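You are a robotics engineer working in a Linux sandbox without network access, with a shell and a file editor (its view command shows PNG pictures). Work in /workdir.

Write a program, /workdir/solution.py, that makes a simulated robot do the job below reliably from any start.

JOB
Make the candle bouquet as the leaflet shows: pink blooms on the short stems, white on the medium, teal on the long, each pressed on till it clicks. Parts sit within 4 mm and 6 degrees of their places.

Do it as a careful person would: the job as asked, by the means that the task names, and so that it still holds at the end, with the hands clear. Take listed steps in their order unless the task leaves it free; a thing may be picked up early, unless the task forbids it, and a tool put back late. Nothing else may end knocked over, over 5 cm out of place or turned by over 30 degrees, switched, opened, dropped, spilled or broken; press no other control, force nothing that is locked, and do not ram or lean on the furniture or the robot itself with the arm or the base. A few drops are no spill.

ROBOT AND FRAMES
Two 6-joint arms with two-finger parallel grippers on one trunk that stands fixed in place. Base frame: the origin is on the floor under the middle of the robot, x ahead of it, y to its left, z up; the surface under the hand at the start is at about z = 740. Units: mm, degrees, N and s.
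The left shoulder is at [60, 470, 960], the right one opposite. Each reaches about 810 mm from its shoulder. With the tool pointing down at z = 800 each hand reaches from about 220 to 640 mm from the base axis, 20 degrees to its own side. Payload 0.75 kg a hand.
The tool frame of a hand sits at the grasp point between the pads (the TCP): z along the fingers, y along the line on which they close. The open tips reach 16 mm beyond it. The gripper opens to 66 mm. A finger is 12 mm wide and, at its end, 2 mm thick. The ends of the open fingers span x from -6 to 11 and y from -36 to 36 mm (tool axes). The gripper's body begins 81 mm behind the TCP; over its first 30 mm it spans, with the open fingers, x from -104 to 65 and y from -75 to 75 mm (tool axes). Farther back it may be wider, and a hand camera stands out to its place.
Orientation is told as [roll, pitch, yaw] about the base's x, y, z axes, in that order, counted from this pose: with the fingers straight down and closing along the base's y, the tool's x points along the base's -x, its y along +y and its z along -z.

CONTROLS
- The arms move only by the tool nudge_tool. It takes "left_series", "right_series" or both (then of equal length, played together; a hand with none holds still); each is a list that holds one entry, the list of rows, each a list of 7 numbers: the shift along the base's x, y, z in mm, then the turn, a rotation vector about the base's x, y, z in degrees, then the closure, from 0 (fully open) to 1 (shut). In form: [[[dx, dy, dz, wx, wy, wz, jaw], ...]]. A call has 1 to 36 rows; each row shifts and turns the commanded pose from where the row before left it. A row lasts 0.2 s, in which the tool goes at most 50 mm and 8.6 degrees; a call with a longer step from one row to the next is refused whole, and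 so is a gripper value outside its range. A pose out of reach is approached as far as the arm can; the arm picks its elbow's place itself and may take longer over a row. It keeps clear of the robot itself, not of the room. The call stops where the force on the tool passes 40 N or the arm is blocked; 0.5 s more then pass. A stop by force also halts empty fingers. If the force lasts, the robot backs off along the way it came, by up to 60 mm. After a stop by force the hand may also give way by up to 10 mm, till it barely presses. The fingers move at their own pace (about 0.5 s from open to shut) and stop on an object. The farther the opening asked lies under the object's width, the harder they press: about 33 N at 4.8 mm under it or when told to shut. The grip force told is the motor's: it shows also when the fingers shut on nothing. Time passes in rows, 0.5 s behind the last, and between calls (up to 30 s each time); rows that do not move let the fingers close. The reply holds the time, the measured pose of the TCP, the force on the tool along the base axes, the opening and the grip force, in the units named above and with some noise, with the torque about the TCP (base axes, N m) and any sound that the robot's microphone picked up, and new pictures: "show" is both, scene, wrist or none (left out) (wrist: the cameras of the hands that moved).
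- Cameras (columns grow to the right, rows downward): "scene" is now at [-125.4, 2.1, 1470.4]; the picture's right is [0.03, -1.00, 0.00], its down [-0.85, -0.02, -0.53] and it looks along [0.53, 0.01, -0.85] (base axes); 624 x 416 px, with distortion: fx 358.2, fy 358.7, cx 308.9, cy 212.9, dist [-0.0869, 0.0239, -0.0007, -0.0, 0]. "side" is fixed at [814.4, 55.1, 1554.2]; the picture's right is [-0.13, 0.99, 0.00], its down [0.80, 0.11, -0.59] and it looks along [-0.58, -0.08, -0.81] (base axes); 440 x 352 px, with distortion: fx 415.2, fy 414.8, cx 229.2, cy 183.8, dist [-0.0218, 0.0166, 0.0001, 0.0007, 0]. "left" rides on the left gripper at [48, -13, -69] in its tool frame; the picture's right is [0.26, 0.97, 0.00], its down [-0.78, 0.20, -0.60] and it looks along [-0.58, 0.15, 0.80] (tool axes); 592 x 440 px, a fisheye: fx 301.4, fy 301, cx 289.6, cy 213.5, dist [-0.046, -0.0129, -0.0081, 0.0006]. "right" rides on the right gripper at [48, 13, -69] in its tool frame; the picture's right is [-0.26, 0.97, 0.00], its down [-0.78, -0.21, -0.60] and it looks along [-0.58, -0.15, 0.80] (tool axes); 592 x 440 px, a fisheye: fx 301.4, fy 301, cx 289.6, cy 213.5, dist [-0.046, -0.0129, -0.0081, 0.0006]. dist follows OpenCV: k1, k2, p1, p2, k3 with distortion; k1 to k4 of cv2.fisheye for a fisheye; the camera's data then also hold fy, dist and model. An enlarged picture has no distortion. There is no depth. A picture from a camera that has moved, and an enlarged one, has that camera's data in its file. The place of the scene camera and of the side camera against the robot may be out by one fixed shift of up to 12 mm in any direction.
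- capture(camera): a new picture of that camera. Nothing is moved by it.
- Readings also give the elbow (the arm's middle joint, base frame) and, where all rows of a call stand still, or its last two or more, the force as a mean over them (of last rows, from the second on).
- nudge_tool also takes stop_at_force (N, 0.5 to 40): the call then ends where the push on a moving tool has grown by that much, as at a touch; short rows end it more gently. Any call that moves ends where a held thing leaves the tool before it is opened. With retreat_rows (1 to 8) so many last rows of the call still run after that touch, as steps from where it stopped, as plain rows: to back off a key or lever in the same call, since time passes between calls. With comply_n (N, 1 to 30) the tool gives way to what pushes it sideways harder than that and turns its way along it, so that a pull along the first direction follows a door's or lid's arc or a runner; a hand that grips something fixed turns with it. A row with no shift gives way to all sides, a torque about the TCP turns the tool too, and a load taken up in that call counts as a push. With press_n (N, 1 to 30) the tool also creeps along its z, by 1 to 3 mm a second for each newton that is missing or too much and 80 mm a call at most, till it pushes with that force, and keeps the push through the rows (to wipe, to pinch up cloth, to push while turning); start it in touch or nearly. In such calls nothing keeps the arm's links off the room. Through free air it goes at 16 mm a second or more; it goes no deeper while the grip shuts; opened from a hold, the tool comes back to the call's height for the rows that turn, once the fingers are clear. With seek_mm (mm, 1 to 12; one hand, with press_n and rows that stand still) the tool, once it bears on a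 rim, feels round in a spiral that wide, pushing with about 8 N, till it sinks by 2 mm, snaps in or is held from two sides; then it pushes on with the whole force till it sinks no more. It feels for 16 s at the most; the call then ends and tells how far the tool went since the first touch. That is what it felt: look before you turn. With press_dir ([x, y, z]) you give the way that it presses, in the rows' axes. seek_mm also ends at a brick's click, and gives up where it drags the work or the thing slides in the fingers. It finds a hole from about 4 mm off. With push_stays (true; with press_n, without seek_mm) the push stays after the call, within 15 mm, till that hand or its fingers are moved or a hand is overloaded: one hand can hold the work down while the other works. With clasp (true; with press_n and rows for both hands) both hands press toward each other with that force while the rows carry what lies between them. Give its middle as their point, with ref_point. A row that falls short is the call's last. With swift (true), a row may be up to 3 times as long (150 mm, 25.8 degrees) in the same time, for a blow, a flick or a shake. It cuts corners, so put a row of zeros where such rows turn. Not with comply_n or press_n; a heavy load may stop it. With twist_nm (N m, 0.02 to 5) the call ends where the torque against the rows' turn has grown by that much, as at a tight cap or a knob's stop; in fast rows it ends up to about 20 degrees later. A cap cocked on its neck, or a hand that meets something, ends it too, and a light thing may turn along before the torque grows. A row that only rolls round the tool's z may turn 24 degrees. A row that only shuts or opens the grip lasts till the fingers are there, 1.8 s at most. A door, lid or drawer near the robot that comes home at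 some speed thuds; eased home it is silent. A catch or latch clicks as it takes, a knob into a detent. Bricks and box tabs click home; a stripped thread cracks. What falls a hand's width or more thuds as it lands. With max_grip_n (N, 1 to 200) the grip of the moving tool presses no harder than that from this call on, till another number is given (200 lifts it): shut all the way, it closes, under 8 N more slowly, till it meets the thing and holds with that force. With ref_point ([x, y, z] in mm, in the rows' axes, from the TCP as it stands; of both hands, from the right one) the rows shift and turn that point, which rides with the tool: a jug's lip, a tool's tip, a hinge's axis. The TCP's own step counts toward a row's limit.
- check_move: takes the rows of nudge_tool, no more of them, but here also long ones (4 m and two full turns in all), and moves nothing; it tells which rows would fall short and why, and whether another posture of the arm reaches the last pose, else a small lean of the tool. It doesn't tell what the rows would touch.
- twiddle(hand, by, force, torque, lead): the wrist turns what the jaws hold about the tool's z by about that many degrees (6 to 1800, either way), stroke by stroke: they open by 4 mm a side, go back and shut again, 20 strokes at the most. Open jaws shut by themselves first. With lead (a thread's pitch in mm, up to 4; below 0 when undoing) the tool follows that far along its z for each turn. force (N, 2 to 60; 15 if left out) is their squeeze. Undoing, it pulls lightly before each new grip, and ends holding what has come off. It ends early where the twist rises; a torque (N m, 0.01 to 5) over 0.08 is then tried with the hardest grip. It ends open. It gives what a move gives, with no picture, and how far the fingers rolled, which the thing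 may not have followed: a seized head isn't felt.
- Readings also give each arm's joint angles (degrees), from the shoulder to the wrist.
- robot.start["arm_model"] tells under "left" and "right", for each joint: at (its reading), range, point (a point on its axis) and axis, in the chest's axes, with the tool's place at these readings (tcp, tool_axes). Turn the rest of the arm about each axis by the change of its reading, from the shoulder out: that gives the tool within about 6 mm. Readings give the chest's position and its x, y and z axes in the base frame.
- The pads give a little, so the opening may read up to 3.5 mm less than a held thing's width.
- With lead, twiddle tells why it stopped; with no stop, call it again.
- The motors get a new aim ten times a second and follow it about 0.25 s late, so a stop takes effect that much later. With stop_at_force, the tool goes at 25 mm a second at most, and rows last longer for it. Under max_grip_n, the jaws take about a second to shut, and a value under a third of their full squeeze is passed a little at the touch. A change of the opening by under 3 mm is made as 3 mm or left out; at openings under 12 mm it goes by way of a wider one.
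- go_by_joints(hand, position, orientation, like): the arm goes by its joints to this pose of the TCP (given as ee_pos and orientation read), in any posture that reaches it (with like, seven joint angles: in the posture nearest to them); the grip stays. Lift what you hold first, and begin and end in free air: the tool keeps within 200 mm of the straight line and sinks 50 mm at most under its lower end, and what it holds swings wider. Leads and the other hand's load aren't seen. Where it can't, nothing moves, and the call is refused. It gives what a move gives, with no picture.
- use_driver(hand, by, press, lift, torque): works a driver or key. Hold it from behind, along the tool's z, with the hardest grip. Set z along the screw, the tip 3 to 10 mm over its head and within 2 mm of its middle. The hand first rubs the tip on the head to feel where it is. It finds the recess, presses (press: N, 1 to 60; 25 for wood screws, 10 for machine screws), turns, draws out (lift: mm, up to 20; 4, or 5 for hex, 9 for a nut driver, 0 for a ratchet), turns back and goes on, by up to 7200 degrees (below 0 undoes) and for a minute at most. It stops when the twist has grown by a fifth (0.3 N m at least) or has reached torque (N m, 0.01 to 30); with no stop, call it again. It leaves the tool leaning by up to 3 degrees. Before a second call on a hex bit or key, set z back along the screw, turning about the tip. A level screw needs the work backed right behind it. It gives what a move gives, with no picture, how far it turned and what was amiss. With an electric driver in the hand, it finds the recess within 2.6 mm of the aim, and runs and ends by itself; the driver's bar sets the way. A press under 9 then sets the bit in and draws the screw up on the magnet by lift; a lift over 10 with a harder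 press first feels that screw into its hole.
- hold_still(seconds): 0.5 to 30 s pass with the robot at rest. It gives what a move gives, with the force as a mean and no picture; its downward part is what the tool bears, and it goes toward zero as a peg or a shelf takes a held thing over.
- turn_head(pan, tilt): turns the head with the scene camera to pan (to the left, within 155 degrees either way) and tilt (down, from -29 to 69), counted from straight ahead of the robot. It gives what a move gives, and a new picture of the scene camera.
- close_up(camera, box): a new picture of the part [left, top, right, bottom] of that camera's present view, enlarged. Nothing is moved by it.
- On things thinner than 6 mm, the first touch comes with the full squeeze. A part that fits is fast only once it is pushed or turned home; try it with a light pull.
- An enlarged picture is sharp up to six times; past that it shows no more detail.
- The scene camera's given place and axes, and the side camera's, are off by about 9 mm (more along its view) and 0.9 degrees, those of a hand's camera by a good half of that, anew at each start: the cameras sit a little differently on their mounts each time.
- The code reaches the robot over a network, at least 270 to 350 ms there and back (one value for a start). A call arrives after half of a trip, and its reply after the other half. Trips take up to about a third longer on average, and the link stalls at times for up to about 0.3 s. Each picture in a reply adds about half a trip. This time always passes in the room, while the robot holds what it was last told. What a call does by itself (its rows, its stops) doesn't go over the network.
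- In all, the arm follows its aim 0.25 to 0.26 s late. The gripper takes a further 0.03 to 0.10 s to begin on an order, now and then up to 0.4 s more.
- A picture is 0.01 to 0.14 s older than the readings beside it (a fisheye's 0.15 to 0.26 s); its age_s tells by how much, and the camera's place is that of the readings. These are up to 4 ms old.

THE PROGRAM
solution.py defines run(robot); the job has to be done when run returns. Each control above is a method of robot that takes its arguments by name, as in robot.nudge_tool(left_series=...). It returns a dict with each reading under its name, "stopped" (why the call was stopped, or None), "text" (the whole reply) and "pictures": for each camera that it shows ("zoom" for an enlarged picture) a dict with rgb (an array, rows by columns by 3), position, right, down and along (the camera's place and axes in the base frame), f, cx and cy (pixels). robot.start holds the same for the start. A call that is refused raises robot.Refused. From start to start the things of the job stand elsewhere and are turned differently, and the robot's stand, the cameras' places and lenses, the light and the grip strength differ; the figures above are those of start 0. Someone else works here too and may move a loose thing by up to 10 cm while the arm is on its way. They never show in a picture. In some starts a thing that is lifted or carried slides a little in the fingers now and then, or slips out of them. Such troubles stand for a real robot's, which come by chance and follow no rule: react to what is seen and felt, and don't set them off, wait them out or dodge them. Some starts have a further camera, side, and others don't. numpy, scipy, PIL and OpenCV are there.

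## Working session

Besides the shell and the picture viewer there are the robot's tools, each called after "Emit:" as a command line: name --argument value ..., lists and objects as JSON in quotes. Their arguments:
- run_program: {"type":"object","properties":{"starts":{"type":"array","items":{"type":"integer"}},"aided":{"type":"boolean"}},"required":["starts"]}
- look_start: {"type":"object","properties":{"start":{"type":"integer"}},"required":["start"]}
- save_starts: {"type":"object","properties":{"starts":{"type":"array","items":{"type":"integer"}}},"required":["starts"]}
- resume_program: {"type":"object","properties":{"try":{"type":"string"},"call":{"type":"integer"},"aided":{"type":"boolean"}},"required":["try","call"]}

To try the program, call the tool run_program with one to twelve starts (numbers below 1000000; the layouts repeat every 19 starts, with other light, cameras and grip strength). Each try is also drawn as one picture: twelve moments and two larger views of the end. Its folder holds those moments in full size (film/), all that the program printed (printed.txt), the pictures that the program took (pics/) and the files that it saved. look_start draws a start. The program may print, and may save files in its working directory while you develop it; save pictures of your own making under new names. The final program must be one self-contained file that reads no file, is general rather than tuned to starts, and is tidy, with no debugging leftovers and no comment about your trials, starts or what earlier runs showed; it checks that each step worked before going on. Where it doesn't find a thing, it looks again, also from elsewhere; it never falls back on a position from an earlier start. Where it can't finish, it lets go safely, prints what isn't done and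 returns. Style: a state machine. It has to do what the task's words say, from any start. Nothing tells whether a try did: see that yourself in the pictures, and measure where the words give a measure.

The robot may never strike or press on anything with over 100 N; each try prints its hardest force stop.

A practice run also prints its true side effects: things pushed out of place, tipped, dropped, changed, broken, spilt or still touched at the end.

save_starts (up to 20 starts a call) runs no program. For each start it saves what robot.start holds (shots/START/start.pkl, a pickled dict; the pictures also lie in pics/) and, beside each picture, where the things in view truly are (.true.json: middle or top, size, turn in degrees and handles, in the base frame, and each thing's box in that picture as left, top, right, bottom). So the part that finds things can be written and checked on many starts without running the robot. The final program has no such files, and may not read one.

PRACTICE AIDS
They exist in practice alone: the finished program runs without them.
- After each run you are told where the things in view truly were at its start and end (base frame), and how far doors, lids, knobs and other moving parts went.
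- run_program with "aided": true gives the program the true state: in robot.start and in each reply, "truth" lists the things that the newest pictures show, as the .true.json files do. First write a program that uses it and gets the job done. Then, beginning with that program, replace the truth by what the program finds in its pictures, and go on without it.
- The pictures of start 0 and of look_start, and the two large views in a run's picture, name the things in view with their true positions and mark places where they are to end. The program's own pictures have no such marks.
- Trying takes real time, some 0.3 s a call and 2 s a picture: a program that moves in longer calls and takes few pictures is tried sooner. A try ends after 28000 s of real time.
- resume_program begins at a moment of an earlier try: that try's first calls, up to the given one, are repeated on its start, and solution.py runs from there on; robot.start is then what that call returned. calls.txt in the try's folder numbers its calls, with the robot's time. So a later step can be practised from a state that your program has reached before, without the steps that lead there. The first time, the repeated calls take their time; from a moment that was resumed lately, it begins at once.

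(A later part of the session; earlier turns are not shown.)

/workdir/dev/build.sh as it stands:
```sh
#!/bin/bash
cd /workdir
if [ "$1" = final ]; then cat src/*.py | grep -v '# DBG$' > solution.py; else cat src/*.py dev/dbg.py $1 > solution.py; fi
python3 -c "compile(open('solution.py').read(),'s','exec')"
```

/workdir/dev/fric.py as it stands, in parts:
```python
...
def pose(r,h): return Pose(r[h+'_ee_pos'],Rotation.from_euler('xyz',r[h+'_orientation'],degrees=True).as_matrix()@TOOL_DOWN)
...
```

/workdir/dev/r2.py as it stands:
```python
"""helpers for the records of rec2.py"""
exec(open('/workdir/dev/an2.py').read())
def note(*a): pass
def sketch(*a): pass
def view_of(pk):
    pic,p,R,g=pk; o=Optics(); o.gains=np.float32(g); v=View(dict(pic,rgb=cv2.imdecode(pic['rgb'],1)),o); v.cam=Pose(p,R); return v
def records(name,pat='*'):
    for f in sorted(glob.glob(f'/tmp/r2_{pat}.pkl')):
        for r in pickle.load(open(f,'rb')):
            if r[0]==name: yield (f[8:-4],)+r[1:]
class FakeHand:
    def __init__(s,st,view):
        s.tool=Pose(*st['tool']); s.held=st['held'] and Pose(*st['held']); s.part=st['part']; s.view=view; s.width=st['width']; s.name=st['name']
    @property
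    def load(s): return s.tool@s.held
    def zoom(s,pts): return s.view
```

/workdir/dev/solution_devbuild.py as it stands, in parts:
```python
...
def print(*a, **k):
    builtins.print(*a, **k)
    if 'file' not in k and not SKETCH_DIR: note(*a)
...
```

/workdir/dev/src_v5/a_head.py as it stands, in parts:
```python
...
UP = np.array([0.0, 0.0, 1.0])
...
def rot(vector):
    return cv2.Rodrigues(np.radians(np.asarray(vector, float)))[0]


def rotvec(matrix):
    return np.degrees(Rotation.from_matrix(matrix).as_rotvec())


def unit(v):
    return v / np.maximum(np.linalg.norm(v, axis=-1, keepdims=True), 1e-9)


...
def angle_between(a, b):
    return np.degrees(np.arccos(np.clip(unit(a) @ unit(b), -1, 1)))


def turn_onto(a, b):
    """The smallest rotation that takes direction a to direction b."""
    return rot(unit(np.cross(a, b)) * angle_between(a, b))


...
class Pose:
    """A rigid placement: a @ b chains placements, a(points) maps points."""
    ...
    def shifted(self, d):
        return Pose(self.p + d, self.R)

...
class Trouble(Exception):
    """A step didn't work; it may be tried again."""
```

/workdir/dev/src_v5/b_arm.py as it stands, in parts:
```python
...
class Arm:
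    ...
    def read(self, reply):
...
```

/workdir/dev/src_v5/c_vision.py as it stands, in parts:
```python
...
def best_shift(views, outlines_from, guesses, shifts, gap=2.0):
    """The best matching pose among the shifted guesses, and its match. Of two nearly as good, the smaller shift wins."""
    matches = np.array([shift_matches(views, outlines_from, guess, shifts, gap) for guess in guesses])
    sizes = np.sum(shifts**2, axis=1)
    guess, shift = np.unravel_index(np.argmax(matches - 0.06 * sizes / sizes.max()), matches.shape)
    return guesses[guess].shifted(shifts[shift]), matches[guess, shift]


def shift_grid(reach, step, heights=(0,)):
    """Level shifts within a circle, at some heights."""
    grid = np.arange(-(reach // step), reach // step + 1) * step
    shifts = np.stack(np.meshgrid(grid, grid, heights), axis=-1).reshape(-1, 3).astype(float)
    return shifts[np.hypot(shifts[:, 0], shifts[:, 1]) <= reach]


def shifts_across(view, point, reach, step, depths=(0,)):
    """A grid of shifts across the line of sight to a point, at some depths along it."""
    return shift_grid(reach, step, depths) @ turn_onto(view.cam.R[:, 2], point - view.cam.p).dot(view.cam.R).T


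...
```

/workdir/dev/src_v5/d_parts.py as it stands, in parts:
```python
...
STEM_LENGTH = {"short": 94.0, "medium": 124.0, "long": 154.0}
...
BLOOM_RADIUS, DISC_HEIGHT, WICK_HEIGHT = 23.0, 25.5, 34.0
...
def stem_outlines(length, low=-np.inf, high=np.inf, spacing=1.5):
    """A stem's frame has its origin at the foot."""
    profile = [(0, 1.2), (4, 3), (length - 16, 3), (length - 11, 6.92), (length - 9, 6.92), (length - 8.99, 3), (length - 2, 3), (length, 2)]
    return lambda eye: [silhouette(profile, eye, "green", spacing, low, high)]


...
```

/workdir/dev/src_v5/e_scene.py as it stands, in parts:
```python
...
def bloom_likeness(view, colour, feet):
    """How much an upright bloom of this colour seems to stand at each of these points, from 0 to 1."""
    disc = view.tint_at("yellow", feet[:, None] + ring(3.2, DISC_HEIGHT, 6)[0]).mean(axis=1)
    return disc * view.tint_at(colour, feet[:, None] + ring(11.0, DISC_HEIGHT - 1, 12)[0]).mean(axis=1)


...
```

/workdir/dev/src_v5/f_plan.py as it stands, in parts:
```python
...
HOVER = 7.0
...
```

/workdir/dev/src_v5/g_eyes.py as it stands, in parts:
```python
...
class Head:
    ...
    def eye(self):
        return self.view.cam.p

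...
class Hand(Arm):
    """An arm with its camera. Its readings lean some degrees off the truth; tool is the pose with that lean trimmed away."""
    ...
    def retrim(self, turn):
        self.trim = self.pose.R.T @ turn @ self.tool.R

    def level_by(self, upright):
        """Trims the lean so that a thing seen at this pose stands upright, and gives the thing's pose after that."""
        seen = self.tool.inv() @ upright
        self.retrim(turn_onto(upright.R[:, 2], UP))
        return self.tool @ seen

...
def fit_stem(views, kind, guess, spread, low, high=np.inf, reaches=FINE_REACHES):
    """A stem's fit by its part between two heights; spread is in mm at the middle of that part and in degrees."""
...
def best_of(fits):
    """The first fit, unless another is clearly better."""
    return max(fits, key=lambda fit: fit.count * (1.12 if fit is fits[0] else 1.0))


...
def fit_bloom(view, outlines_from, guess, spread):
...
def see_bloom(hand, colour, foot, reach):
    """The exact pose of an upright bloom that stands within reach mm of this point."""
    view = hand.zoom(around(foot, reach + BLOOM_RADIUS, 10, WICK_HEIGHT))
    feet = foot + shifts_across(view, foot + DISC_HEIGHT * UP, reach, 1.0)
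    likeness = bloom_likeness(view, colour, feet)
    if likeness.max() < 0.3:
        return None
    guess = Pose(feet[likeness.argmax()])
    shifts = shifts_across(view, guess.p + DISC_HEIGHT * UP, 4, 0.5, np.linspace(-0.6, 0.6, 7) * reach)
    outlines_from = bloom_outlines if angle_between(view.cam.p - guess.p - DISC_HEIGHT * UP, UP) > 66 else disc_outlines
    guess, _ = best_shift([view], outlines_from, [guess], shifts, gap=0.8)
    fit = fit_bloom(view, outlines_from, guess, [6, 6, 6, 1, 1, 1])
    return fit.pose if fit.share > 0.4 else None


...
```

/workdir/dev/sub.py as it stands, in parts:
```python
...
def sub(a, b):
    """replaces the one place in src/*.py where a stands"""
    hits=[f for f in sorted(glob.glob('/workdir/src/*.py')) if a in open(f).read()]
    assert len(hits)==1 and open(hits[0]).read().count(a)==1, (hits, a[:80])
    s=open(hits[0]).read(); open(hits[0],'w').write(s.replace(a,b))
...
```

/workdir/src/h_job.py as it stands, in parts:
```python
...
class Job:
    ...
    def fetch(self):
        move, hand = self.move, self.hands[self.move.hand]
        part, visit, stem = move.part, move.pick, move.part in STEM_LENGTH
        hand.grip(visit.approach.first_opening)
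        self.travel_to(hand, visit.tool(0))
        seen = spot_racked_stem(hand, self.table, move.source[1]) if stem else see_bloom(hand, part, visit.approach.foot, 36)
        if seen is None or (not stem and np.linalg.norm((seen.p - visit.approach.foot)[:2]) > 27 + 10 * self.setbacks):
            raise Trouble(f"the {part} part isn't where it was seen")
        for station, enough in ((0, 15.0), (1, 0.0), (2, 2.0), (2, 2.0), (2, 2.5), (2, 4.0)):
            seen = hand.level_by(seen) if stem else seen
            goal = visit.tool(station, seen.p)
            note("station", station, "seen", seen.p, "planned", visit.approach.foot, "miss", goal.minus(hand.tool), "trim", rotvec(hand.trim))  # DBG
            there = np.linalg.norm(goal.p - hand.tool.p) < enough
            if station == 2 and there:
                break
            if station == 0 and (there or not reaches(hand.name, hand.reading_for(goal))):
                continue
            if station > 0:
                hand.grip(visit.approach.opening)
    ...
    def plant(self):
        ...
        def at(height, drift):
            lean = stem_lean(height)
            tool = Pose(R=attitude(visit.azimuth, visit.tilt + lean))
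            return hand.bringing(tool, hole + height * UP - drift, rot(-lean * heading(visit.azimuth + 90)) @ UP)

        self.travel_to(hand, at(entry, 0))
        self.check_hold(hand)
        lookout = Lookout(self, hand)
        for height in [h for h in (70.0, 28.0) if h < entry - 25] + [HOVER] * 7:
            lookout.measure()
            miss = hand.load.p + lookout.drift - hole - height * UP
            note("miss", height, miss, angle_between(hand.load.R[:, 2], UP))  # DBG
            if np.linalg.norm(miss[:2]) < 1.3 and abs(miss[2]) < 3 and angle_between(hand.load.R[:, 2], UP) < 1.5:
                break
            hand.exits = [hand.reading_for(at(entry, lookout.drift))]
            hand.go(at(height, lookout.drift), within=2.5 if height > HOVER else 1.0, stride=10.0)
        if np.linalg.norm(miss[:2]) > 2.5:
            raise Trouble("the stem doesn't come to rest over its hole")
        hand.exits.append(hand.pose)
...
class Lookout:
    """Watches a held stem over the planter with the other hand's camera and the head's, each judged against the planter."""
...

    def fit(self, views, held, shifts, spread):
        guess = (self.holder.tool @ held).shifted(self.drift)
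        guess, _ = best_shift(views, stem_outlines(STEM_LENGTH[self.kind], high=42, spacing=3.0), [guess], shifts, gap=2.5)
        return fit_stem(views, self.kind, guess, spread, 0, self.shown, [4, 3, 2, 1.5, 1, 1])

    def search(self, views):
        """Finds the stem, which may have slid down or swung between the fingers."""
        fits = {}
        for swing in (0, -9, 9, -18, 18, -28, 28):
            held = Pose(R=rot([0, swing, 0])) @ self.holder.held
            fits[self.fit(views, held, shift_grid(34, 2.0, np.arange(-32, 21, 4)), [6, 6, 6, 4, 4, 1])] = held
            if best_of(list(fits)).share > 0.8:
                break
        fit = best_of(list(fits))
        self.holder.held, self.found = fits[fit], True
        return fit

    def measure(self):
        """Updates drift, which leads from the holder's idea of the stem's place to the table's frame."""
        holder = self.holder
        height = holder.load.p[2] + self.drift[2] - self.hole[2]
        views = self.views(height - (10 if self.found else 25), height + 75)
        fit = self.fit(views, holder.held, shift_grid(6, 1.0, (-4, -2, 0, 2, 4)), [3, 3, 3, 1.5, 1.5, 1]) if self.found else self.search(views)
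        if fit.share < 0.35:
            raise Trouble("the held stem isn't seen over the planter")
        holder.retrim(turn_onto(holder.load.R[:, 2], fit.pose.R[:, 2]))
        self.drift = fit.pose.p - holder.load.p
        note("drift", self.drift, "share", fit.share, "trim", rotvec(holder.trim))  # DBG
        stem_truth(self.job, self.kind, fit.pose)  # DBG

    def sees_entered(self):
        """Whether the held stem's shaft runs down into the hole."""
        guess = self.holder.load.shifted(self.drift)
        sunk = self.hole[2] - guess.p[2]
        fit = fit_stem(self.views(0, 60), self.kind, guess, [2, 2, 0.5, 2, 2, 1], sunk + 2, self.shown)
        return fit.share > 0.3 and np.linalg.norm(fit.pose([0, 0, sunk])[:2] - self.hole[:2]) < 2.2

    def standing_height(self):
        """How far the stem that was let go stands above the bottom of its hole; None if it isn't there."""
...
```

```bash
cd /workdir
cat > dev/t_b3.py <<'E'
exec(open('/workdir/dev/r2.py').read())
np.set_printoptions(precision=1,suppress=True,linewidth=220)
def see2(view,colour,foot,reach,tilt=4,flat=66):
    feet = foot + shifts_across(view, foot + DISC_HEIGHT * UP, reach, 1.0)
    likeness = bloom_likeness(view, colour, feet)
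    if likeness.max() < 0.3: return None
    guess = Pose(feet[likeness.argmax()])
    shifts = shifts_across(view, guess.p + DISC_HEIGHT * UP, 4, 0.5, np.linspace(-0.6, 0.6, 7) * reach)
    ang=angle_between(view.cam.p - guess.p - DISC_HEIGHT * UP, UP)
    outlines_from = bloom_outlines if ang > flat else disc_outlines
    guess, _ = best_shift([view], outlines_from, [guess], shifts, gap=0.8)
    fit = fit_bloom(view, outlines_from, guess, [8, 8, 8, tilt, tilt, 1]); fit.ang=ang
    return fit
out=[]
for f in sorted(glob.glob(f'/tmp/r2_{sys.argv[1]}.pkl')):
    R=pickle.load(open(f,'rb')); seq=[]
    for r in R:
        if r[0]=='see_bloom':
            if r[4][2]==36: seq=[]
            if r[4][2]!=10: seq.append(r)
        if r[0] in('see_held_bloom','see_held') and seq and r[3]['part'] not in STEM_LENGTH:
            tool=Pose(*seq[-1][3]['tool']); held=tool@Pose(*r[6]); row=[]
            for name,call,seen,st,a,res,_,truth in seq:
                v=view_of(seen[0]); fs=[see2(v,a[0],np.array(a[1]),a[2],t) for t in (1,4)]
                if fs[0] is None: continue
                sight=unit((held([0,0,25.5])-v.cam.p)*[1,1,0]); side=np.cross(UP,sight)
                tl=lambda p:np.array([p.R[:,2]@sight,p.R[:,2]@side])*57.3
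                row.append((a[2],fs[1].ang,[(x.pose([0,0,21])-held([0,0,21]))@sight for x in fs],[x.share for x in fs],tl(fs[1].pose),tl(held)))
            out.append((f[8:-4],call,a[0],row)); seq=[]
            print(f[8:-4],call,a[0][:2],' | '.join('%d a%.0f d%.1f/%.1f s%.2f/%.2f t%s'%(x[0],x[1],*x[2],*x[3],x[4]) for x in row),'held',row[-1][5],flush=True)
pickle.dump(out,open(f'/tmp/b3_{sys.argv[2]}.pkl','wb'))
E
python3 dev/t_b3.py '029_start4*' a > /tmp/b3a.txt & python3 dev/t_b3.py '029_start5*' b > /tmp/b3b.txt; wait; cat /tmp/b3a.txt /tmp/b3b.txt | cut -c5-
```

```text
start41 116 pi 36 a56 d0.3/1.2 s0.96/0.96 t[-2.5  0.6] | 12 a48 d0.6/1.2 s0.96/0.95 t[-2.6  0.5] | 8 a59 d-0.8/-0.2 s0.93/0.95 t[-2.7  0.4] | 8 a73 d-0.3/-0.3 s0.89/0.90 t[-3.4  0.5] held [-3.4  0.9]
start41 160 pi 36 a52 d-0.6/-0.6 s0.96/0.96 t[ 0.1 -2.2] | 8 a60 d-0.8/-0.9 s0.96/0.96 t[-0.3 -2.4] | 8 a77 d0.1/-0.0 s0.92/0.87 t[-0.9 -2.3] | 8 a75 d-0.1/-0.3 s0.91/0.92 t[-0.8 -2.3] held [-1.1 -2.2]
start41 293 wh 36 a57 d0.3/1.2 s0.97/0.96 t[-2.5 -0.5] | 8 a62 d-0.4/0.2 s0.96/0.96 t[-2.9 -0.8] | 8 a78 d0.2/-0.0 s0.77/0.86 t[-3.7 -0.9] | 8 a78 d0.0/-0.1 s0.90/0.91 t[-3.7 -1.3] held [-3.5 -0.8]
start41 334 wh 36 a49 d-3.4/-3.2 s0.96/0.95 t[ 0.2 -4. ] | 8 a56 d-0.8/-0.5 s0.95/0.96 t[-0.4 -4.1] | 8 a69 d1.1/1.0 s0.80/0.87 t[-1.6 -4.2] | 8 a69 d0.6/0.5 s0.76/0.81 t[-1.7 -4. ] held [-1.5 -4. ]
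start41 420 te 36 a46 d-2.8/-3.2 s0.91/0.92 t[1.  1.3] | 8 a58 d-1.2/-1.4 s0.96/0.96 t[1.  1.3] | 8 a70 d0.0/-0.1 s0.89/0.92 t[0.6 1.2] | 8 a71 d0.1/0.1 s0.94/0.95 t[0.4 1. ] held [0.7 1.7]
start43 113 pi 36 a51 d-2.1/-2.1 s0.97/0.97 t[ 0.2 -0.4] | 8 a60 d-1.5/-1.4 s0.96/0.95 t[-0.1 -0.3] | 8 a75 d0.4/0.6 s0.70/0.69 t[-1.4 -0.1] | 8 a76 d-0.5/0.3 s0.75/0.68 t[-1.4 -0.3] held [-0.5 -0.3]
start43 149 pi 36 a52 d0.3/0.4 s0.96/0.96 t[-0.2 -0. ] | 8 a57 d0.5/0.6 s0.96/0.96 t[-0.3 -0.1] | 8 a75 d1.2/1.2 s0.88/0.89 t[-0.9 -0.2] held [-0.3  0.1]
start43 273 wh 36 a48 d-1.8/-2.2 s0.97/0.97 t[1.2 0.6] | 8 a54 d-0.5/-0.7 s0.96/0.96 t[0.9 0.4] | 8 a71 d0.3/0.5 s0.69/0.68 t[0.  0.4] held [0.2 0.9]
start43 314 wh 36 a45 d-1.5/-1.8 s0.96/0.96 t[ 0.6 -1.3] | 8 a51 d-0.3/-0.3 s0.96/0.96 t[ 0.  -1.4] | 8 a66 d0.6/0.6 s0.79/0.82 t[-1.1 -1.6] | 8 a66 d-0.4/-0.4 s0.97/0.97 t[-0.3 -1.6] held [-0.9 -1.5]
start43 394 te 36 a46 d-1.6/-1.4 s0.89/0.85 t[-0.4 -0.2] | 8 a55 d-1.7/-1.6 s0.93/0.95 t[-0.6 -0.4] | 8 a71 d-0.9/-0.9 s0.81/0.80 t[-1.   0.1] held [-1.3 -0.2]
start44 115 pi 36 a56 d-3.9/-3.3 s0.96/0.97 t[ 0.3 -3.8] | 12 a47 d-4.2/-4.1 s0.96/0.96 t[ 0.1 -4. ] | 8 a59 d-1.1/-0.9 s0.96/0.97 t[-0.8 -3.8] | 8 a73 d0.5/0.5 s0.78/0.78 t[-1.8 -3.4] | 8 a73 d0.3/0.3 s0.80/0.79 t[-2.  -3.4] held [-1.5 -3.8]
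start44 155 pi 36 a54 d0.5/1.3 s0.97/0.97 t[-1.6 -1.1] | 12 a48 d-0.0/0.4 s0.96/0.96 t[-2.  -1.6] | 8 a57 d0.8/1.2 s0.96/0.96 t[-2.4 -1.5] | 8 a73 d1.6/1.5 s0.82/0.83 t[-3.1 -1.1] held [-3.   1.1]
start45 125 pi 36 a61 d-1.3/-1.1 s0.96/0.95 t[-0.9  2.9] | 12 a51 d-0.0/0.4 s0.96/0.96 t[-1.7  2.6] | 8 a57 d-1.1/-1.0 s0.96/0.96 t[-1.8  3. ] | 8 a74 d-1.0/-1.0 s0.86/0.88 t[-2.   2.3] | 8 a75 d-0.6/-0.7 s0.83/0.87 t[-2.1  2.2] held [-2.9  1.5]
start45 167 pi 36 a50 d-1.0/-1.3 s0.96/0.96 t[ 0.7 -3.1] | 8 a57 d-0.9/-1.2 s0.96/0.96 t[ 0.8 -3.3] | 8 a70 d-0.2/-0.1 s0.96/0.93 t[ 0.3 -2.8] | 8 a71 d0.3/0.2 s0.95/0.94 t[ 0.3 -2.9] held [ 0.6 -3.7]
start45 304 wh 36 a45 d-4.3/-5.7 s0.95/0.96 t[ 4.  -0.1] | 12 a50 d-4.8/-6.2 s0.96/0.96 t[ 4.3 -0.3] | 8 a62 d-2.3/-3.0 s0.96/0.96 t[4.2 0.2] | 8 a76 d0.2/0.5 s0.81/0.85 t[3.1 0.7] | 8 a76 d0.2/0.6 s0.79/0.81 t[2.5 0.6] held [4.2 0.5]
start45 342 wh 36 a50 d-3.0/-4.2 s0.95/0.95 t[ 3.1 -0.2] | 8 a61 d-1.7/-2.4 s0.95/0.95 t[ 3.6 -0.2] | 8 a75 d0.1/0.3 s0.92/0.89 t[2.3 0.4] | 8 a76 d0.0/0.2 s0.88/0.88 t[ 2.7 -0.2] held [3.5 0.1]
start45 431 te 36 a50 d-3.1/-4.0 s0.93/0.93 t[ 2.5 -0.2] | 8 a61 d-2.4/-2.9 s0.96/0.96 t[ 3.  -0.2] | 8 a76 d-1.1/-0.8 s0.87/0.88 t[2.3 0.9] | 8 a76 d-0.7/-0.5 s0.84/0.86 t[2.1 1.3] held [3.3 0.6]
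start46 107 pi 36 a45 d-1.9/-2.8 s0.96/0.96 t[ 2.8 -1. ] | 8 a56 d-0.7/-1.1 s0.97/0.97 t[ 2.3 -1.6] | 8 a70 d0.3/0.4 s0.80/0.80 t[ 1.7 -1.5] held [ 1.9 -1.7]
start46 146 pi 36 a45 d-0.9/-1.0 s0.96/0.96 t[0.4 0.1] | 8 a50 d-0.7/-0.6 s0.96/0.96 t[-0.3  0.3] | 8 a65 d-0.7/-0.7 s0.96/0.96 t[0.1 0.1] held [-0.6 -0.1]
start46 271 wh 36 a51 d-1.0/-0.9 s0.96/0.96 t[-0.3  0.6] | 8 a57 d-0.9/-0.8 s0.96/0.96 t[-0.5  0.7] | 8 a74 d0.1/-0.0 s0.89/0.89 t[-1.3  0.8] held [-1.   0.6]
start46 312 wh 36 a47 d-1.3/-1.5 s0.95/0.95 t[ 0.6 -0.3] | 8 a56 d-1.1/-1.1 s0.95/0.96 t[ 0.1 -0.4] | 8 a70 d0.2/0.1 s0.88/0.87 t[-0.3 -0.5] | 8 a71 d-0.0/-0.0 s0.86/0.86 t[-0.3 -0.6] held [-0.6 -1.1]
start46 392 te 36 a41 d-0.1/-0.4 s0.90/0.91 t[ 0.9 -0.6] | 8 a46 d0.2/0.1 s0.96/0.96 t[0.8 0. ] | 8 a59 d0.7/0.6 s0.93/0.93 t[ 0.7 -0.1] held [0.6 0.2]
start47 107 pi 36 a49 d-1.4/-1.8 s0.96/0.97 t[ 1.  -1.3] | 8 a60 d-1.0/-1.3 s0.96/0.96 t[ 0.9 -1.8] | 8 a73 d0.6/0.6 s0.77/0.77 t[ 0.2 -2.2] held [ 0.8 -2.4]
start47 149 pi 36 a53 d-0.8/-1.4 s0.95/0.95 t[ 1.6 -1.8] | 12 a52 d-1.6/-2.0 s0.96/0.96 t[ 1.9 -1.6] | 8 a65 d-0.9/-1.4 s0.96/0.96 t[ 2.5 -1.6] | 8 a78 d0.1/0.3 s0.76/0.74 t[0.9 0. ] | 8 a78 d-0.1/0.3 s0.80/0.82 t[ 1.8 -1.4] held [ 2.1 -2.1]
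start47 278 wh 36 a54 d-2.7/-3.1 s0.96/0.96 t[1.1 0.1] | 8 a60 d-3.0/-3.1 s0.96/0.96 t[ 0.7 -0.1] | 8 a73 d-1.3/-1.3 s0.87/0.86 t[-0.1  0. ] | 8 a73 d-1.4/-1.4 s0.85/0.86 t[-0.2  0.1] held [-0.   0.1]
start47 319 wh 36 a54 d-1.6/-2.1 s0.96/0.96 t[ 1.3 -1.5] | 12 a49 d-1.9/-2.1 s0.96/0.96 t[ 0.8 -1.2] | 8 a58 d-1.5/-1.7 s0.95/0.95 t[ 1.1 -1.4] | 8 a74 d-0.5/-0.6 s0.91/0.90 t[ 0.8 -1.2] held [ 0.6 -1.5]
start47 408 te 36 a53 d-0.5/-0.9 s0.93/0.92 t[ 0.5 -2.8] | 12 a52 d-1.1/-1.4 s0.95/0.95 t[ 1.3 -2.9] | 8 a64 d-0.4/-0.7 s0.95/0.95 t[ 1.6 -2.9] | 8 a78 d0.4/0.6 s0.80/0.86 t[ 1. -2.] | 8 a78 d0.1/0.2 s0.79/0.85 t[ 0.7 -1.6] held [-0.6 -0.8]
start48 112 pi 36 a49 d-0.4/-0.7 s0.97/0.97 t[0.6 0.5] | 8 a55 d-0.4/-0.4 s0.96/0.96 t[-0.   0.3] | 8 a70 d0.4/0.3 s0.86/0.86 t[-0.3  0.6] | 8 a70 d0.3/0.4 s0.88/0.86 t[-0.3  0.9] held [-0.4  0.7]
start48 151 pi 36 a48 d-2.7/-3.1 s0.96/0.96 t[0.6 2.6] | 8 a57 d-1.6/-1.7 s0.96/0.96 t[0.3 2.5] | 8 a71 d-0.5/-0.5 s0.94/0.92 t[-0.3  1.9] | 8 a71 d-0.5/-0.7 s0.89/0.90 t[-0.3  2.2] held [-0.5  2. ]
start48 293 wh 36 a51 d-0.2/-0.5 s0.96/0.96 t[0.8 0.2] | 8 a58 d0.6/0.6 s0.95/0.95 t[0.3 0.1] | 8 a75 d1.5/1.5 s0.90/0.90 t[ 0. -0.] held [ 0.1 -0.4]
start48 335 wh 36 a46 d-3.9/-5.2 s0.96/0.96 t[ 3.3 -0.3] | 8 a56 d-2.3/-3.0 s0.95/0.95 t[ 3.3 -0.4] | 8 a71 d-0.8/-0.9 s0.89/0.88 t[ 2.6 -0.7] held [3. 0.]
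start48 420 te 36 a49 d-1.6/-1.7 s0.92/0.92 t[ 0.2 -1.4] | 8 a55 d-0.7/-0.9 s0.96/0.96 t[ 0.3 -1.5] | 8 a69 d-0.6/-0.6 s0.94/0.94 t[-0.  -1.2] | 8 a70 d-0.1/-0.1 s0.91/0.91 t[-0.1 -1. ] held [-0. -1.]
start49 117 pi 36 a56 d-0.5/-1.3 s0.95/0.93 t[1.9 0.2] | 12 a48 d-1.9/-2.4 s0.96/0.96 t[2.  0.2] | 8 a59 d-0.6/-0.9 s0.95/0.95 t[ 1.9 -0. ] | 8 a73 d1.2/1.2 s0.91/0.90 t[1.2 0.3] | 8 a73 d1.1/1.2 s0.90/0.89 t[ 1.4 -0. ] held [ 1.6 -0. ]
start49 154 pi 36 a50 d-0.7/-0.5 s0.97/0.97 t[-0.6 -0.3] | 12 a48 d-1.0/-1.0 s0.97/0.97 t[-0.3 -0.5] | 8 a57 d-0.9/-0.8 s0.96/0.96 t[-0.5 -0.5] | 8 a72 d0.2/0.1 s0.76/0.75 t[-1.2 -0.6] held [-1.2  0.3]
start49 287 wh 36 a56 d-1.7/-2.9 s0.96/0.96 t[3.  0.1] | 12 a48 d-3.3/-4.1 s0.96/0.96 t[2.9 0.4] | 8 a61 d-1.3/-1.8 s0.96/0.96 t[2.9 0.3] | 8 a74 d0.6/0.7 s0.86/0.88 t[ 1.9 -0.3] | 8 a72 d0.5/0.5 s0.86/0.85 t[2.1 0.1] held [ 2.2 -0.1]
start49 327 wh 36 a50 d-0.6/-0.3 s0.96/0.96 t[-0.8  1.5] | 8 a54 d-1.2/-1.1 s0.95/0.95 t[-1.3  1.6] | 8 a66 d-1.4/-1.3 s0.96/0.97 t[-1.4  1.5] | 8 a68 d-0.0/-0.2 s0.87/0.90 t[-2.   1.1] held [-2.   1.3]
start49 425 te 36 a67 d3.6/2.7 s0.73/0.91 t[-5.2 -2. ] | 12 a54 d0.5/1.5 s0.88/0.95 t[-4.3 -1.9] | 8 a70 d2.4/1.5 s0.68/0.96 t[-5.3 -2. ] | 8 a86 d0.2/0.4 s0.59/0.73 t[-5.  -1.2] | 8 a87 d-0.3/0.1 s0.64/0.70 t[-6.1 -0.5] held [-4.5 -1.4]
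start50 118 pi 36 a57 d-0.6/-0.4 s0.97/0.97 t[-0.7 -2.2] | 12 a50 d-0.1/0.1 s0.97/0.97 t[-1.1 -2.4] | 8 a64 d-0.5/-0.4 s0.97/0.97 t[-1.3 -2.7] | 8 a77 d0.9/0.5 s0.71/0.75 t[-2.1 -3.1] held [-1.7 -2.9]
start50 160 pi 36 a57 d2.2/2.7 s0.96/0.96 t[-1.4 -1.6] | 12 a50 d1.8/2.0 s0.96/0.96 t[-1.1 -2.1] | 8 a61 d0.4/0.5 s0.96/0.96 t[-1.1 -2.1] | 8 a77 d0.9/0.9 s0.87/0.88 t[-1.4 -2.3] | 8 a78 d1.0/1.0 s0.86/0.88 t[-1.5 -2.4] held [-1.2 -1.9]
start50 296 wh 36 a48 d-0.7/-0.5 s0.96/0.96 t[-0.8  0.2] | 8 a56 d-0.4/-0.1 s0.96/0.96 t[-1.3  0.4] | 8 a71 d-0.1/-0.2 s0.79/0.77 t[-2.   0.4] | 8 a73 d-0.2/-0.2 s0.78/0.79 t[-2.1  0.2] held [-1.9  0.1]
start50 336 wh 36 a54 d-1.4/-1.3 s0.96/0.95 t[-0.7  1.2] | 12 a50 d0.3/0.5 s0.96/0.96 t[-0.8  1.5] | 8 a61 d-0.6/-0.5 s0.97/0.97 t[-0.8  1.6] | 8 a79 d0.0/0.0 s0.80/0.83 t[-1.6  1.5] held [-1.5  0.6]
start50 530 te 36 a54 d0.8/-5.9 s0.76/0.93 t[ 3.1 -3.3] | 12 a52 d-4.6/-5.7 s0.96/0.96 t[ 3.4 -2.3] | 8 a65 d-1.4/-2.1 s0.93/0.89 t[ 3.1 -2.4] | 8 a78 d-0.2/-0.0 s0.70/0.63 t[ 1.7 -0.8] held [ 3.6 -2.1]
start51 117 pi 36 a41 d-6.6/-9.1 s0.87/0.96 t[ 5.  -0.9] | 8 a58 d-3.0/-4.1 s0.61/0.96 t[ 5.2 -1. ] | 8 a74 d-1.5/-0.9 s0.68/0.80 t[ 4.4 -0.9] | 8 a74 d-1.1/-0.8 s0.72/0.80 t[ 4.  -1.3] held [ 4.3 -2. ]
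start51 155 pi 36 a46 d-1.4/-1.7 s0.96/0.96 t[ 0.9 -0.1] | 8 a53 d-0.8/-1.0 s0.96/0.96 t[0.7 0.1] | 8 a67 d0.1/0.1 s0.88/0.86 t[0.9 0.6] | 8 a67 d0.1/0.2 s0.87/0.85 t[1.  0.5] held [-1.  -0.8]
start51 281 wh 36 a44 d-4.4/-5.8 s0.96/0.96 t[ 4.5 -1.4] | 8 a58 d-1.5/-2.7 s0.85/0.96 t[ 4.6 -1.2] | 8 a73 d-0.3/0.2 s0.80/0.85 t[ 3.7 -0.4] held [ 3.9 -1.2]
start51 325 wh 36 a39 d-4.3/-5.3 s0.95/0.96 t[3.4 0.7] | 8 a54 d-1.4/-2.0 s0.96/0.96 t[3.1 1.1] | 8 a68 d1.3/1.4 s0.88/0.87 t[2.3 1.3] held [3.4 0.4]
start51 410 te 36 a43 d-4.6/-5.6 s0.96/0.95 t[3.2 0.6] | 8 a58 d-2.2/-2.9 s0.95/0.95 t[3.6 0.9] | 8 a74 d-0.0/0.1 s0.93/0.91 t[3. 1.] | 8 a73 d0.3/0.4 s0.88/0.89 t[3.  0.9] held [3.2 0.8]
start52 115 pi 36 a52 d-2.1/-2.8 s0.97/0.97 t[ 1.7 -1.7] | 12 a47 d-2.3/-2.5 s0.96/0.96 t[ 1.2 -2.3] | 8 a57 d-1.5/-1.8 s0.97/0.97 t[ 1.5 -2.3] | 8 a71 d0.1/0.1 s0.84/0.84 t[ 0.8 -2.4] | 8 a69 d0.3/0.3 s0.81/0.82 t[ 0.8 -2.5] held [ 0.9 -2.3]
start52 155 pi 36 a51 d-0.4/-0.3 s0.97/0.97 t[-0.4  0.4] | 12 a47 d-0.4/-0.3 s0.96/0.96 t[-0.3  0.4] | 8 a56 d-0.7/-0.6 s0.95/0.95 t[-0.4  0.4] | 8 a69 d-0.2/-0.2 s0.81/0.83 t[-1.   0.6] | 8 a70 d-0.2/-0.2 s0.82/0.78 t[-1.   0.5] held [-0.9  0.1]
start52 284 wh 36 a52 d-1.6/-1.9 s0.96/0.96 t[ 0.9 -0.2] | 12 a45 d-2.0/-2.3 s0.96/0.96 t[ 1.1 -0.4] | 8 a57 d-0.9/-1.1 s0.96/0.96 t[ 1.1 -0.4] | 8 a70 d0.6/0.6 s0.94/0.94 t[0.5 0. ] | 8 a70 d0.7/0.8 s0.89/0.90 t[ 0.5 -0.1] held [ 0.9 -0.5]
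start52 323 wh 36 a47 d0.2/0.2 s0.96/0.96 t[0.1 0.5] | 8 a55 d-0.8/-0.9 s0.96/0.96 t[0.3 0.7] | 8 a69 d-0.0/-0.0 s0.86/0.87 t[-0.1  0.8] held [0.1 0.7]
start52 420 te 36 a47 d-0.5/-0.6 s0.96/0.95 t[0.3 0.2] | 8 a56 d-0.4/-0.6 s0.93/0.91 t[1.  0.2] | 8 a70 d0.3/0.3 s0.80/0.81 t[0.7 0.7] held [0.9 0.5]
```

```bash
cd /workdir && cat dev/sub.py && python3 - <<'E'
exec(open('/workdir/dev/sub.py').read())
sub("""    fit = fit_bloom(view, outlines_from, guess, [6, 6, 6, 1, 1, 1])
    return fit.pose if fit.share > 0.4 else None""","""    fit = fit_bloom(view, outlines_from, guess, [8, 8, 8, 4, 4, 1])
    return fit.pose if fit.share > 0.45 else None""")
sub("            seen = hand.level_by(seen) if stem else seen\n","            seen = hand.level_by(seen)\n")
sub("""        for height in [h for h in (70.0, 28.0) if h < entry - 25] + [HOVER] * 7:
            lookout.measure()
""","""        for height in [h for h in (70.0, 28.0) if h < entry - 15] + [HOVER] * 7:
            if not lookout.measure() and height == HOVER:
                raise Trouble("the held stem isn't seen from two sides")
""")
s=open('src/h_job.py').read()
a=s.index("    def fit(self, views, held, shifts, spread):"); b=s.index("    def sees_entered(self):")
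s=s[:a]+'''    def fit(self, views, held, shifts, spread):
        """The stem's fit near this place in the hand; None unless both cameras show it, as one alone leaves its distance open."""
        guess = (self.holder.tool @ held).shifted(self.drift)
        guess, _ = best_shift(views, stem_outlines(STEM_LENGTH[self.kind], high=42, spacing=3.0), [guess], shifts, gap=2.5)
        fit = fit_stem(views, self.kind, guess, spread, 0, self.shown, [4, 3, 2, 1.5, 1, 1])
        return fit if fit.share > 0.35 and np.trace(fit.covariance[:2, :2]) < 0.5 else None

    def search(self, views):
        """Finds the stem, which may have slid down or swung between the fingers."""
        fits = {}
        for swing in (0, -9, 9, -18, 18, -28, 28):
            held = Pose(R=rot([0, swing, 0])) @ self.holder.held
            fit = self.fit(views, held, shift_grid(34, 2.0, np.arange(-32, 21, 4)), [6, 6, 6, 4, 4, 1])
            if fit:
                fits[fit] = held
                if fit.share > 0.8:
                    break
        if not fits:
            return None
        fit = best_of(list(fits))
        self.holder.held = fits[fit]
        return fit

    def measure(self):
        """Whether the stem is seen. Then drift leads from the holder's idea of its place to the table's frame."""
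        holder = self.holder
        height = holder.load.p[2] + self.drift[2] - self.hole[2]
        views = self.views(height - (10 if self.found else 25), height + 75)
        fit = (self.found and self.fit(views, holder.held, shift_grid(6, 1.0, (-4, -2, 0, 2, 4)), [3, 3, 3, 1.5, 1.5, 1])) or self.search(views)
        self.found = fit is not None
        if self.found:
            holder.retrim(turn_onto(holder.load.R[:, 2], fit.pose.R[:, 2]))
            self.drift = fit.pose.p - holder.load.p
            note("drift", self.drift, "share", fit.share, "trim", rotvec(holder.trim))  # DBG
            stem_truth(self.job, self.kind, fit.pose)  # DBG
        return self.found

'''+s[b:]
open('src/h_job.py','w').write(s)
E
cat > dev/t_meas.py <<'E'
exec(open('/workdir/dev/r2.py').read())
np.set_printoptions(precision=1,suppress=True,linewidth=220)
def stem_truth(*a): pass
for run,call,seen,st,a,res,_,truth in records('measure',sys.argv[1]):
    vs=[view_of(p) for p in seen]
    h=Hand.__new__(Hand); h.pose=Pose(*st['tool']); h.trim=np.eye(3); h.held=Pose(*st['held'])
    lk=Lookout.__new__(Lookout); lk.holder=h; lk.kind=st['kind']; lk.shown=st['shown']; lk.hole=st['hole']; lk.job=None
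    lk.drift=st['drift']; lk.found=not st['first']; lk.views=lambda *a: vs
    bad=run=='029_start42' and call>80
    if bad: lk.drift=np.zeros(3); lk.found=False
    ok=lk.measure(); d=h.load.p+lk.drift-res[0]
    if not ok or np.abs(d).max()>0.5: print(run,call,'first' if st['first'] else '',ok,d,'drift',lk.drift,flush=True)
E
python3 dev/t_meas.py '029_start4*' > /tmp/a.txt & python3 dev/t_meas.py '029_start5*' > /tmp/b.txt;  python3 dev/t_meas.py '02[28]*' >> /tmp/b.txt; wait; cat /tmp/a.txt /tmp/b.txt
```

```text
import glob
def sub(a, b):
    """replaces the one place in src/*.py where a stands"""
    hits=[f for f in sorted(glob.glob('/workdir/src/*.py')) if a in open(f).read()]
    assert len(hits)==1 and open(hits[0]).read().count(a)==1, (hits, a[:80])
    s=open(hits[0]).read(); open(hits[0],'w').write(s.replace(a,b))
def cut(start, end, new):
    """replaces from start up to (not including) end"""
    hits=[f for f in sorted(glob.glob('/workdir/src/*.py')) if start in open(f).read()]
    assert len(hits)==1, (hits,start)
    s=open(hits[0]).read(); assert s.count(start)==1, start
    i=s.index(start); j=s.index(end,i+1) if end else len(s); open(hits[0],'w').write(s[:i]+new+s[j:])
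029_start42 83 first False [ -1.2 -33.   12. ] drift [0. 0. 0.]
029_start42 86  True [ -0.1 -25.6  20.7] drift [-6.1  1.3  4.4]
029_start42 91  True [  0.  -23.1  19.9] drift [-5.   3.1  3.7]
029_start42 94  True [ -0.  -22.6  19.6] drift [-4.9  2.6  3.6]
```

```bash
cd /workdir; grep -H "held change" runs/0{21,22,29}_start*/notes.txt | python3 -c "
import sys,re,numpy as np
np.set_printoptions(precision=1,suppress=True)
R=[(l.split('/')[1],l.split('[')[1].split()[0],np.array([float(x) for x in re.search(r'change \[(.*?)\]',l)[1].split()])) for l in sys.stdin]
print(len(R),np.std([r[2] for r in R],axis=0))
for r in R:
    if np.linalg.norm(r[2][:3])>2.5 or np.linalg.norm(r[2][3:5])>5.5: print(*r)
"; grep -H "has left\|thud" runs/0{13,14,15,21,22,29}_start*/notes.txt | cut -c1-150; python3 - <<'E'
exec(open('/workdir/dev/r2.py').read())
np.set_printoptions(precision=1,suppress=True,linewidth=220)
S=[]
_f=fit_bloom
def fit_bloom(*a):
    f=_f(*a); S.append(f.share); return f
for run,call,seen,st,a,res,held,truth in records('see_bloom','029*'):
    if a[2]!=10: continue
    p=see_bloom(FakeHand(st,view_of(seen[0])),a[0],np.array(a[1]),10)
    if p is None or S[-1]<0.7 or np.linalg.norm(p.p-a[1])>4: print(run,call,a[0],S[-1],p and p.p-a[1])
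print(np.sort(S)[:10])
E
```

```text
125 [1.4 0.5 1.3 0.7 1.4 0.5]
021_start0 152 [-2.9  0.7  1.4 -0.2 -1.1  0.2]
021_start12 116 [-3.2 -0.1  2.  -0.9 -5.4  0.8]
021_start12 401 [ 3.7 -0.5 -5.1 -1.   2.8  0.7]
021_start16 438 [ 1.7  0.7 -1.9 -1.8  1.7  1.2]
021_start18 127 [-2.7 -0.5  1.6 -0.2 -2.5  0.2]
021_start18 164 [-2.9 -0.2  1.2 -0.5 -0.2  0.3]
022_start16 421 [ 4.8 -0.1 -4.9  0.6  4.2 -0.4]
022_start18 127 [-2.1  0.3  2.3 -0.1 -2.2  0.1]
022_start31 132 [-1.3  0.8  1.2 -1.  -5.5  0.9]
022_start31 418 [ 4.5  0.9 -4.3 -1.3  3.   0.9]
022_start32 285 [ 3.6 -0.1 -5.   0.3  1.6 -0.3]
022_start34 326 [-3.1  0.5  0.5 -0.8 -0.5  0.5]
022_start35 432 [ 5.8 -0.9 -6.9  3.7  3.5 -2.4]
029_start48 301 [ 3.2  1.1  1.5 -0.1  0.1  0.1]
runs/015_start12/notes.txt:[216 399s]    reply nudge_tool None thud, thud, thud
029_start41 357 white 0.96 [-1.7 -3.6  1.6]
029_start43 297 white 0.9466666666666667 [-3.2 -1.7  1.8]
029_start45 367 white 0.9452054794520548 [-3.2 -3.   1.3]
029_start45 454 teal 0.96 [-1.1 -4.   1.1]
029_start46 296 white 0.96 [-4.2 -2.4  1.1]
029_start46 336 white 0.9594594594594594 [-3.5  3.1  1.1]
029_start47 302 white 0.972972972972973 [-3.4 -4.2  1.1]
029_start47 346 white 0.958904109589041 [-3.9 -1.9  1.6]
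029_start47 432 teal 0.9466666666666667 [-3.9 -1.5  1.6]
029_start48 175 pink 0.9594594594594594 [-1.5  4.4  1. ]
029_start48 320 white 0.9594594594594594 [-2.9 -3.   1.2]
029_start49 138 pink 0.9459459459459459 [-1.1  3.9  0.7]
029_start49 180 pink 0.9594594594594594 [-2.9 -4.1  0.2]
029_start50 141 pink 0.96 [-2.5 -2.9  1.3]
029_start50 364 white 0.9452054794520548 [-2.7  3.   0.2]
029_start51 350 white 0.9459459459459459 [-3.9 -0.8  1.1]
029_start51 435 teal 0.96 [-5.  -0.8  1. ]
029_start52 309 white 0.96 [-2.5 -3.6  1.1]
029_start52 444 teal 0.96 [-2.6 -3.2  0.7]
[0.9 0.9 0.9 0.9 0.9 0.9 0.9 0.9 0.9 0.9]
```

```bash
cd /workdir && dev/build.sh && cp -r src dev/src_v6 && echo ok
```

```text
ok
```

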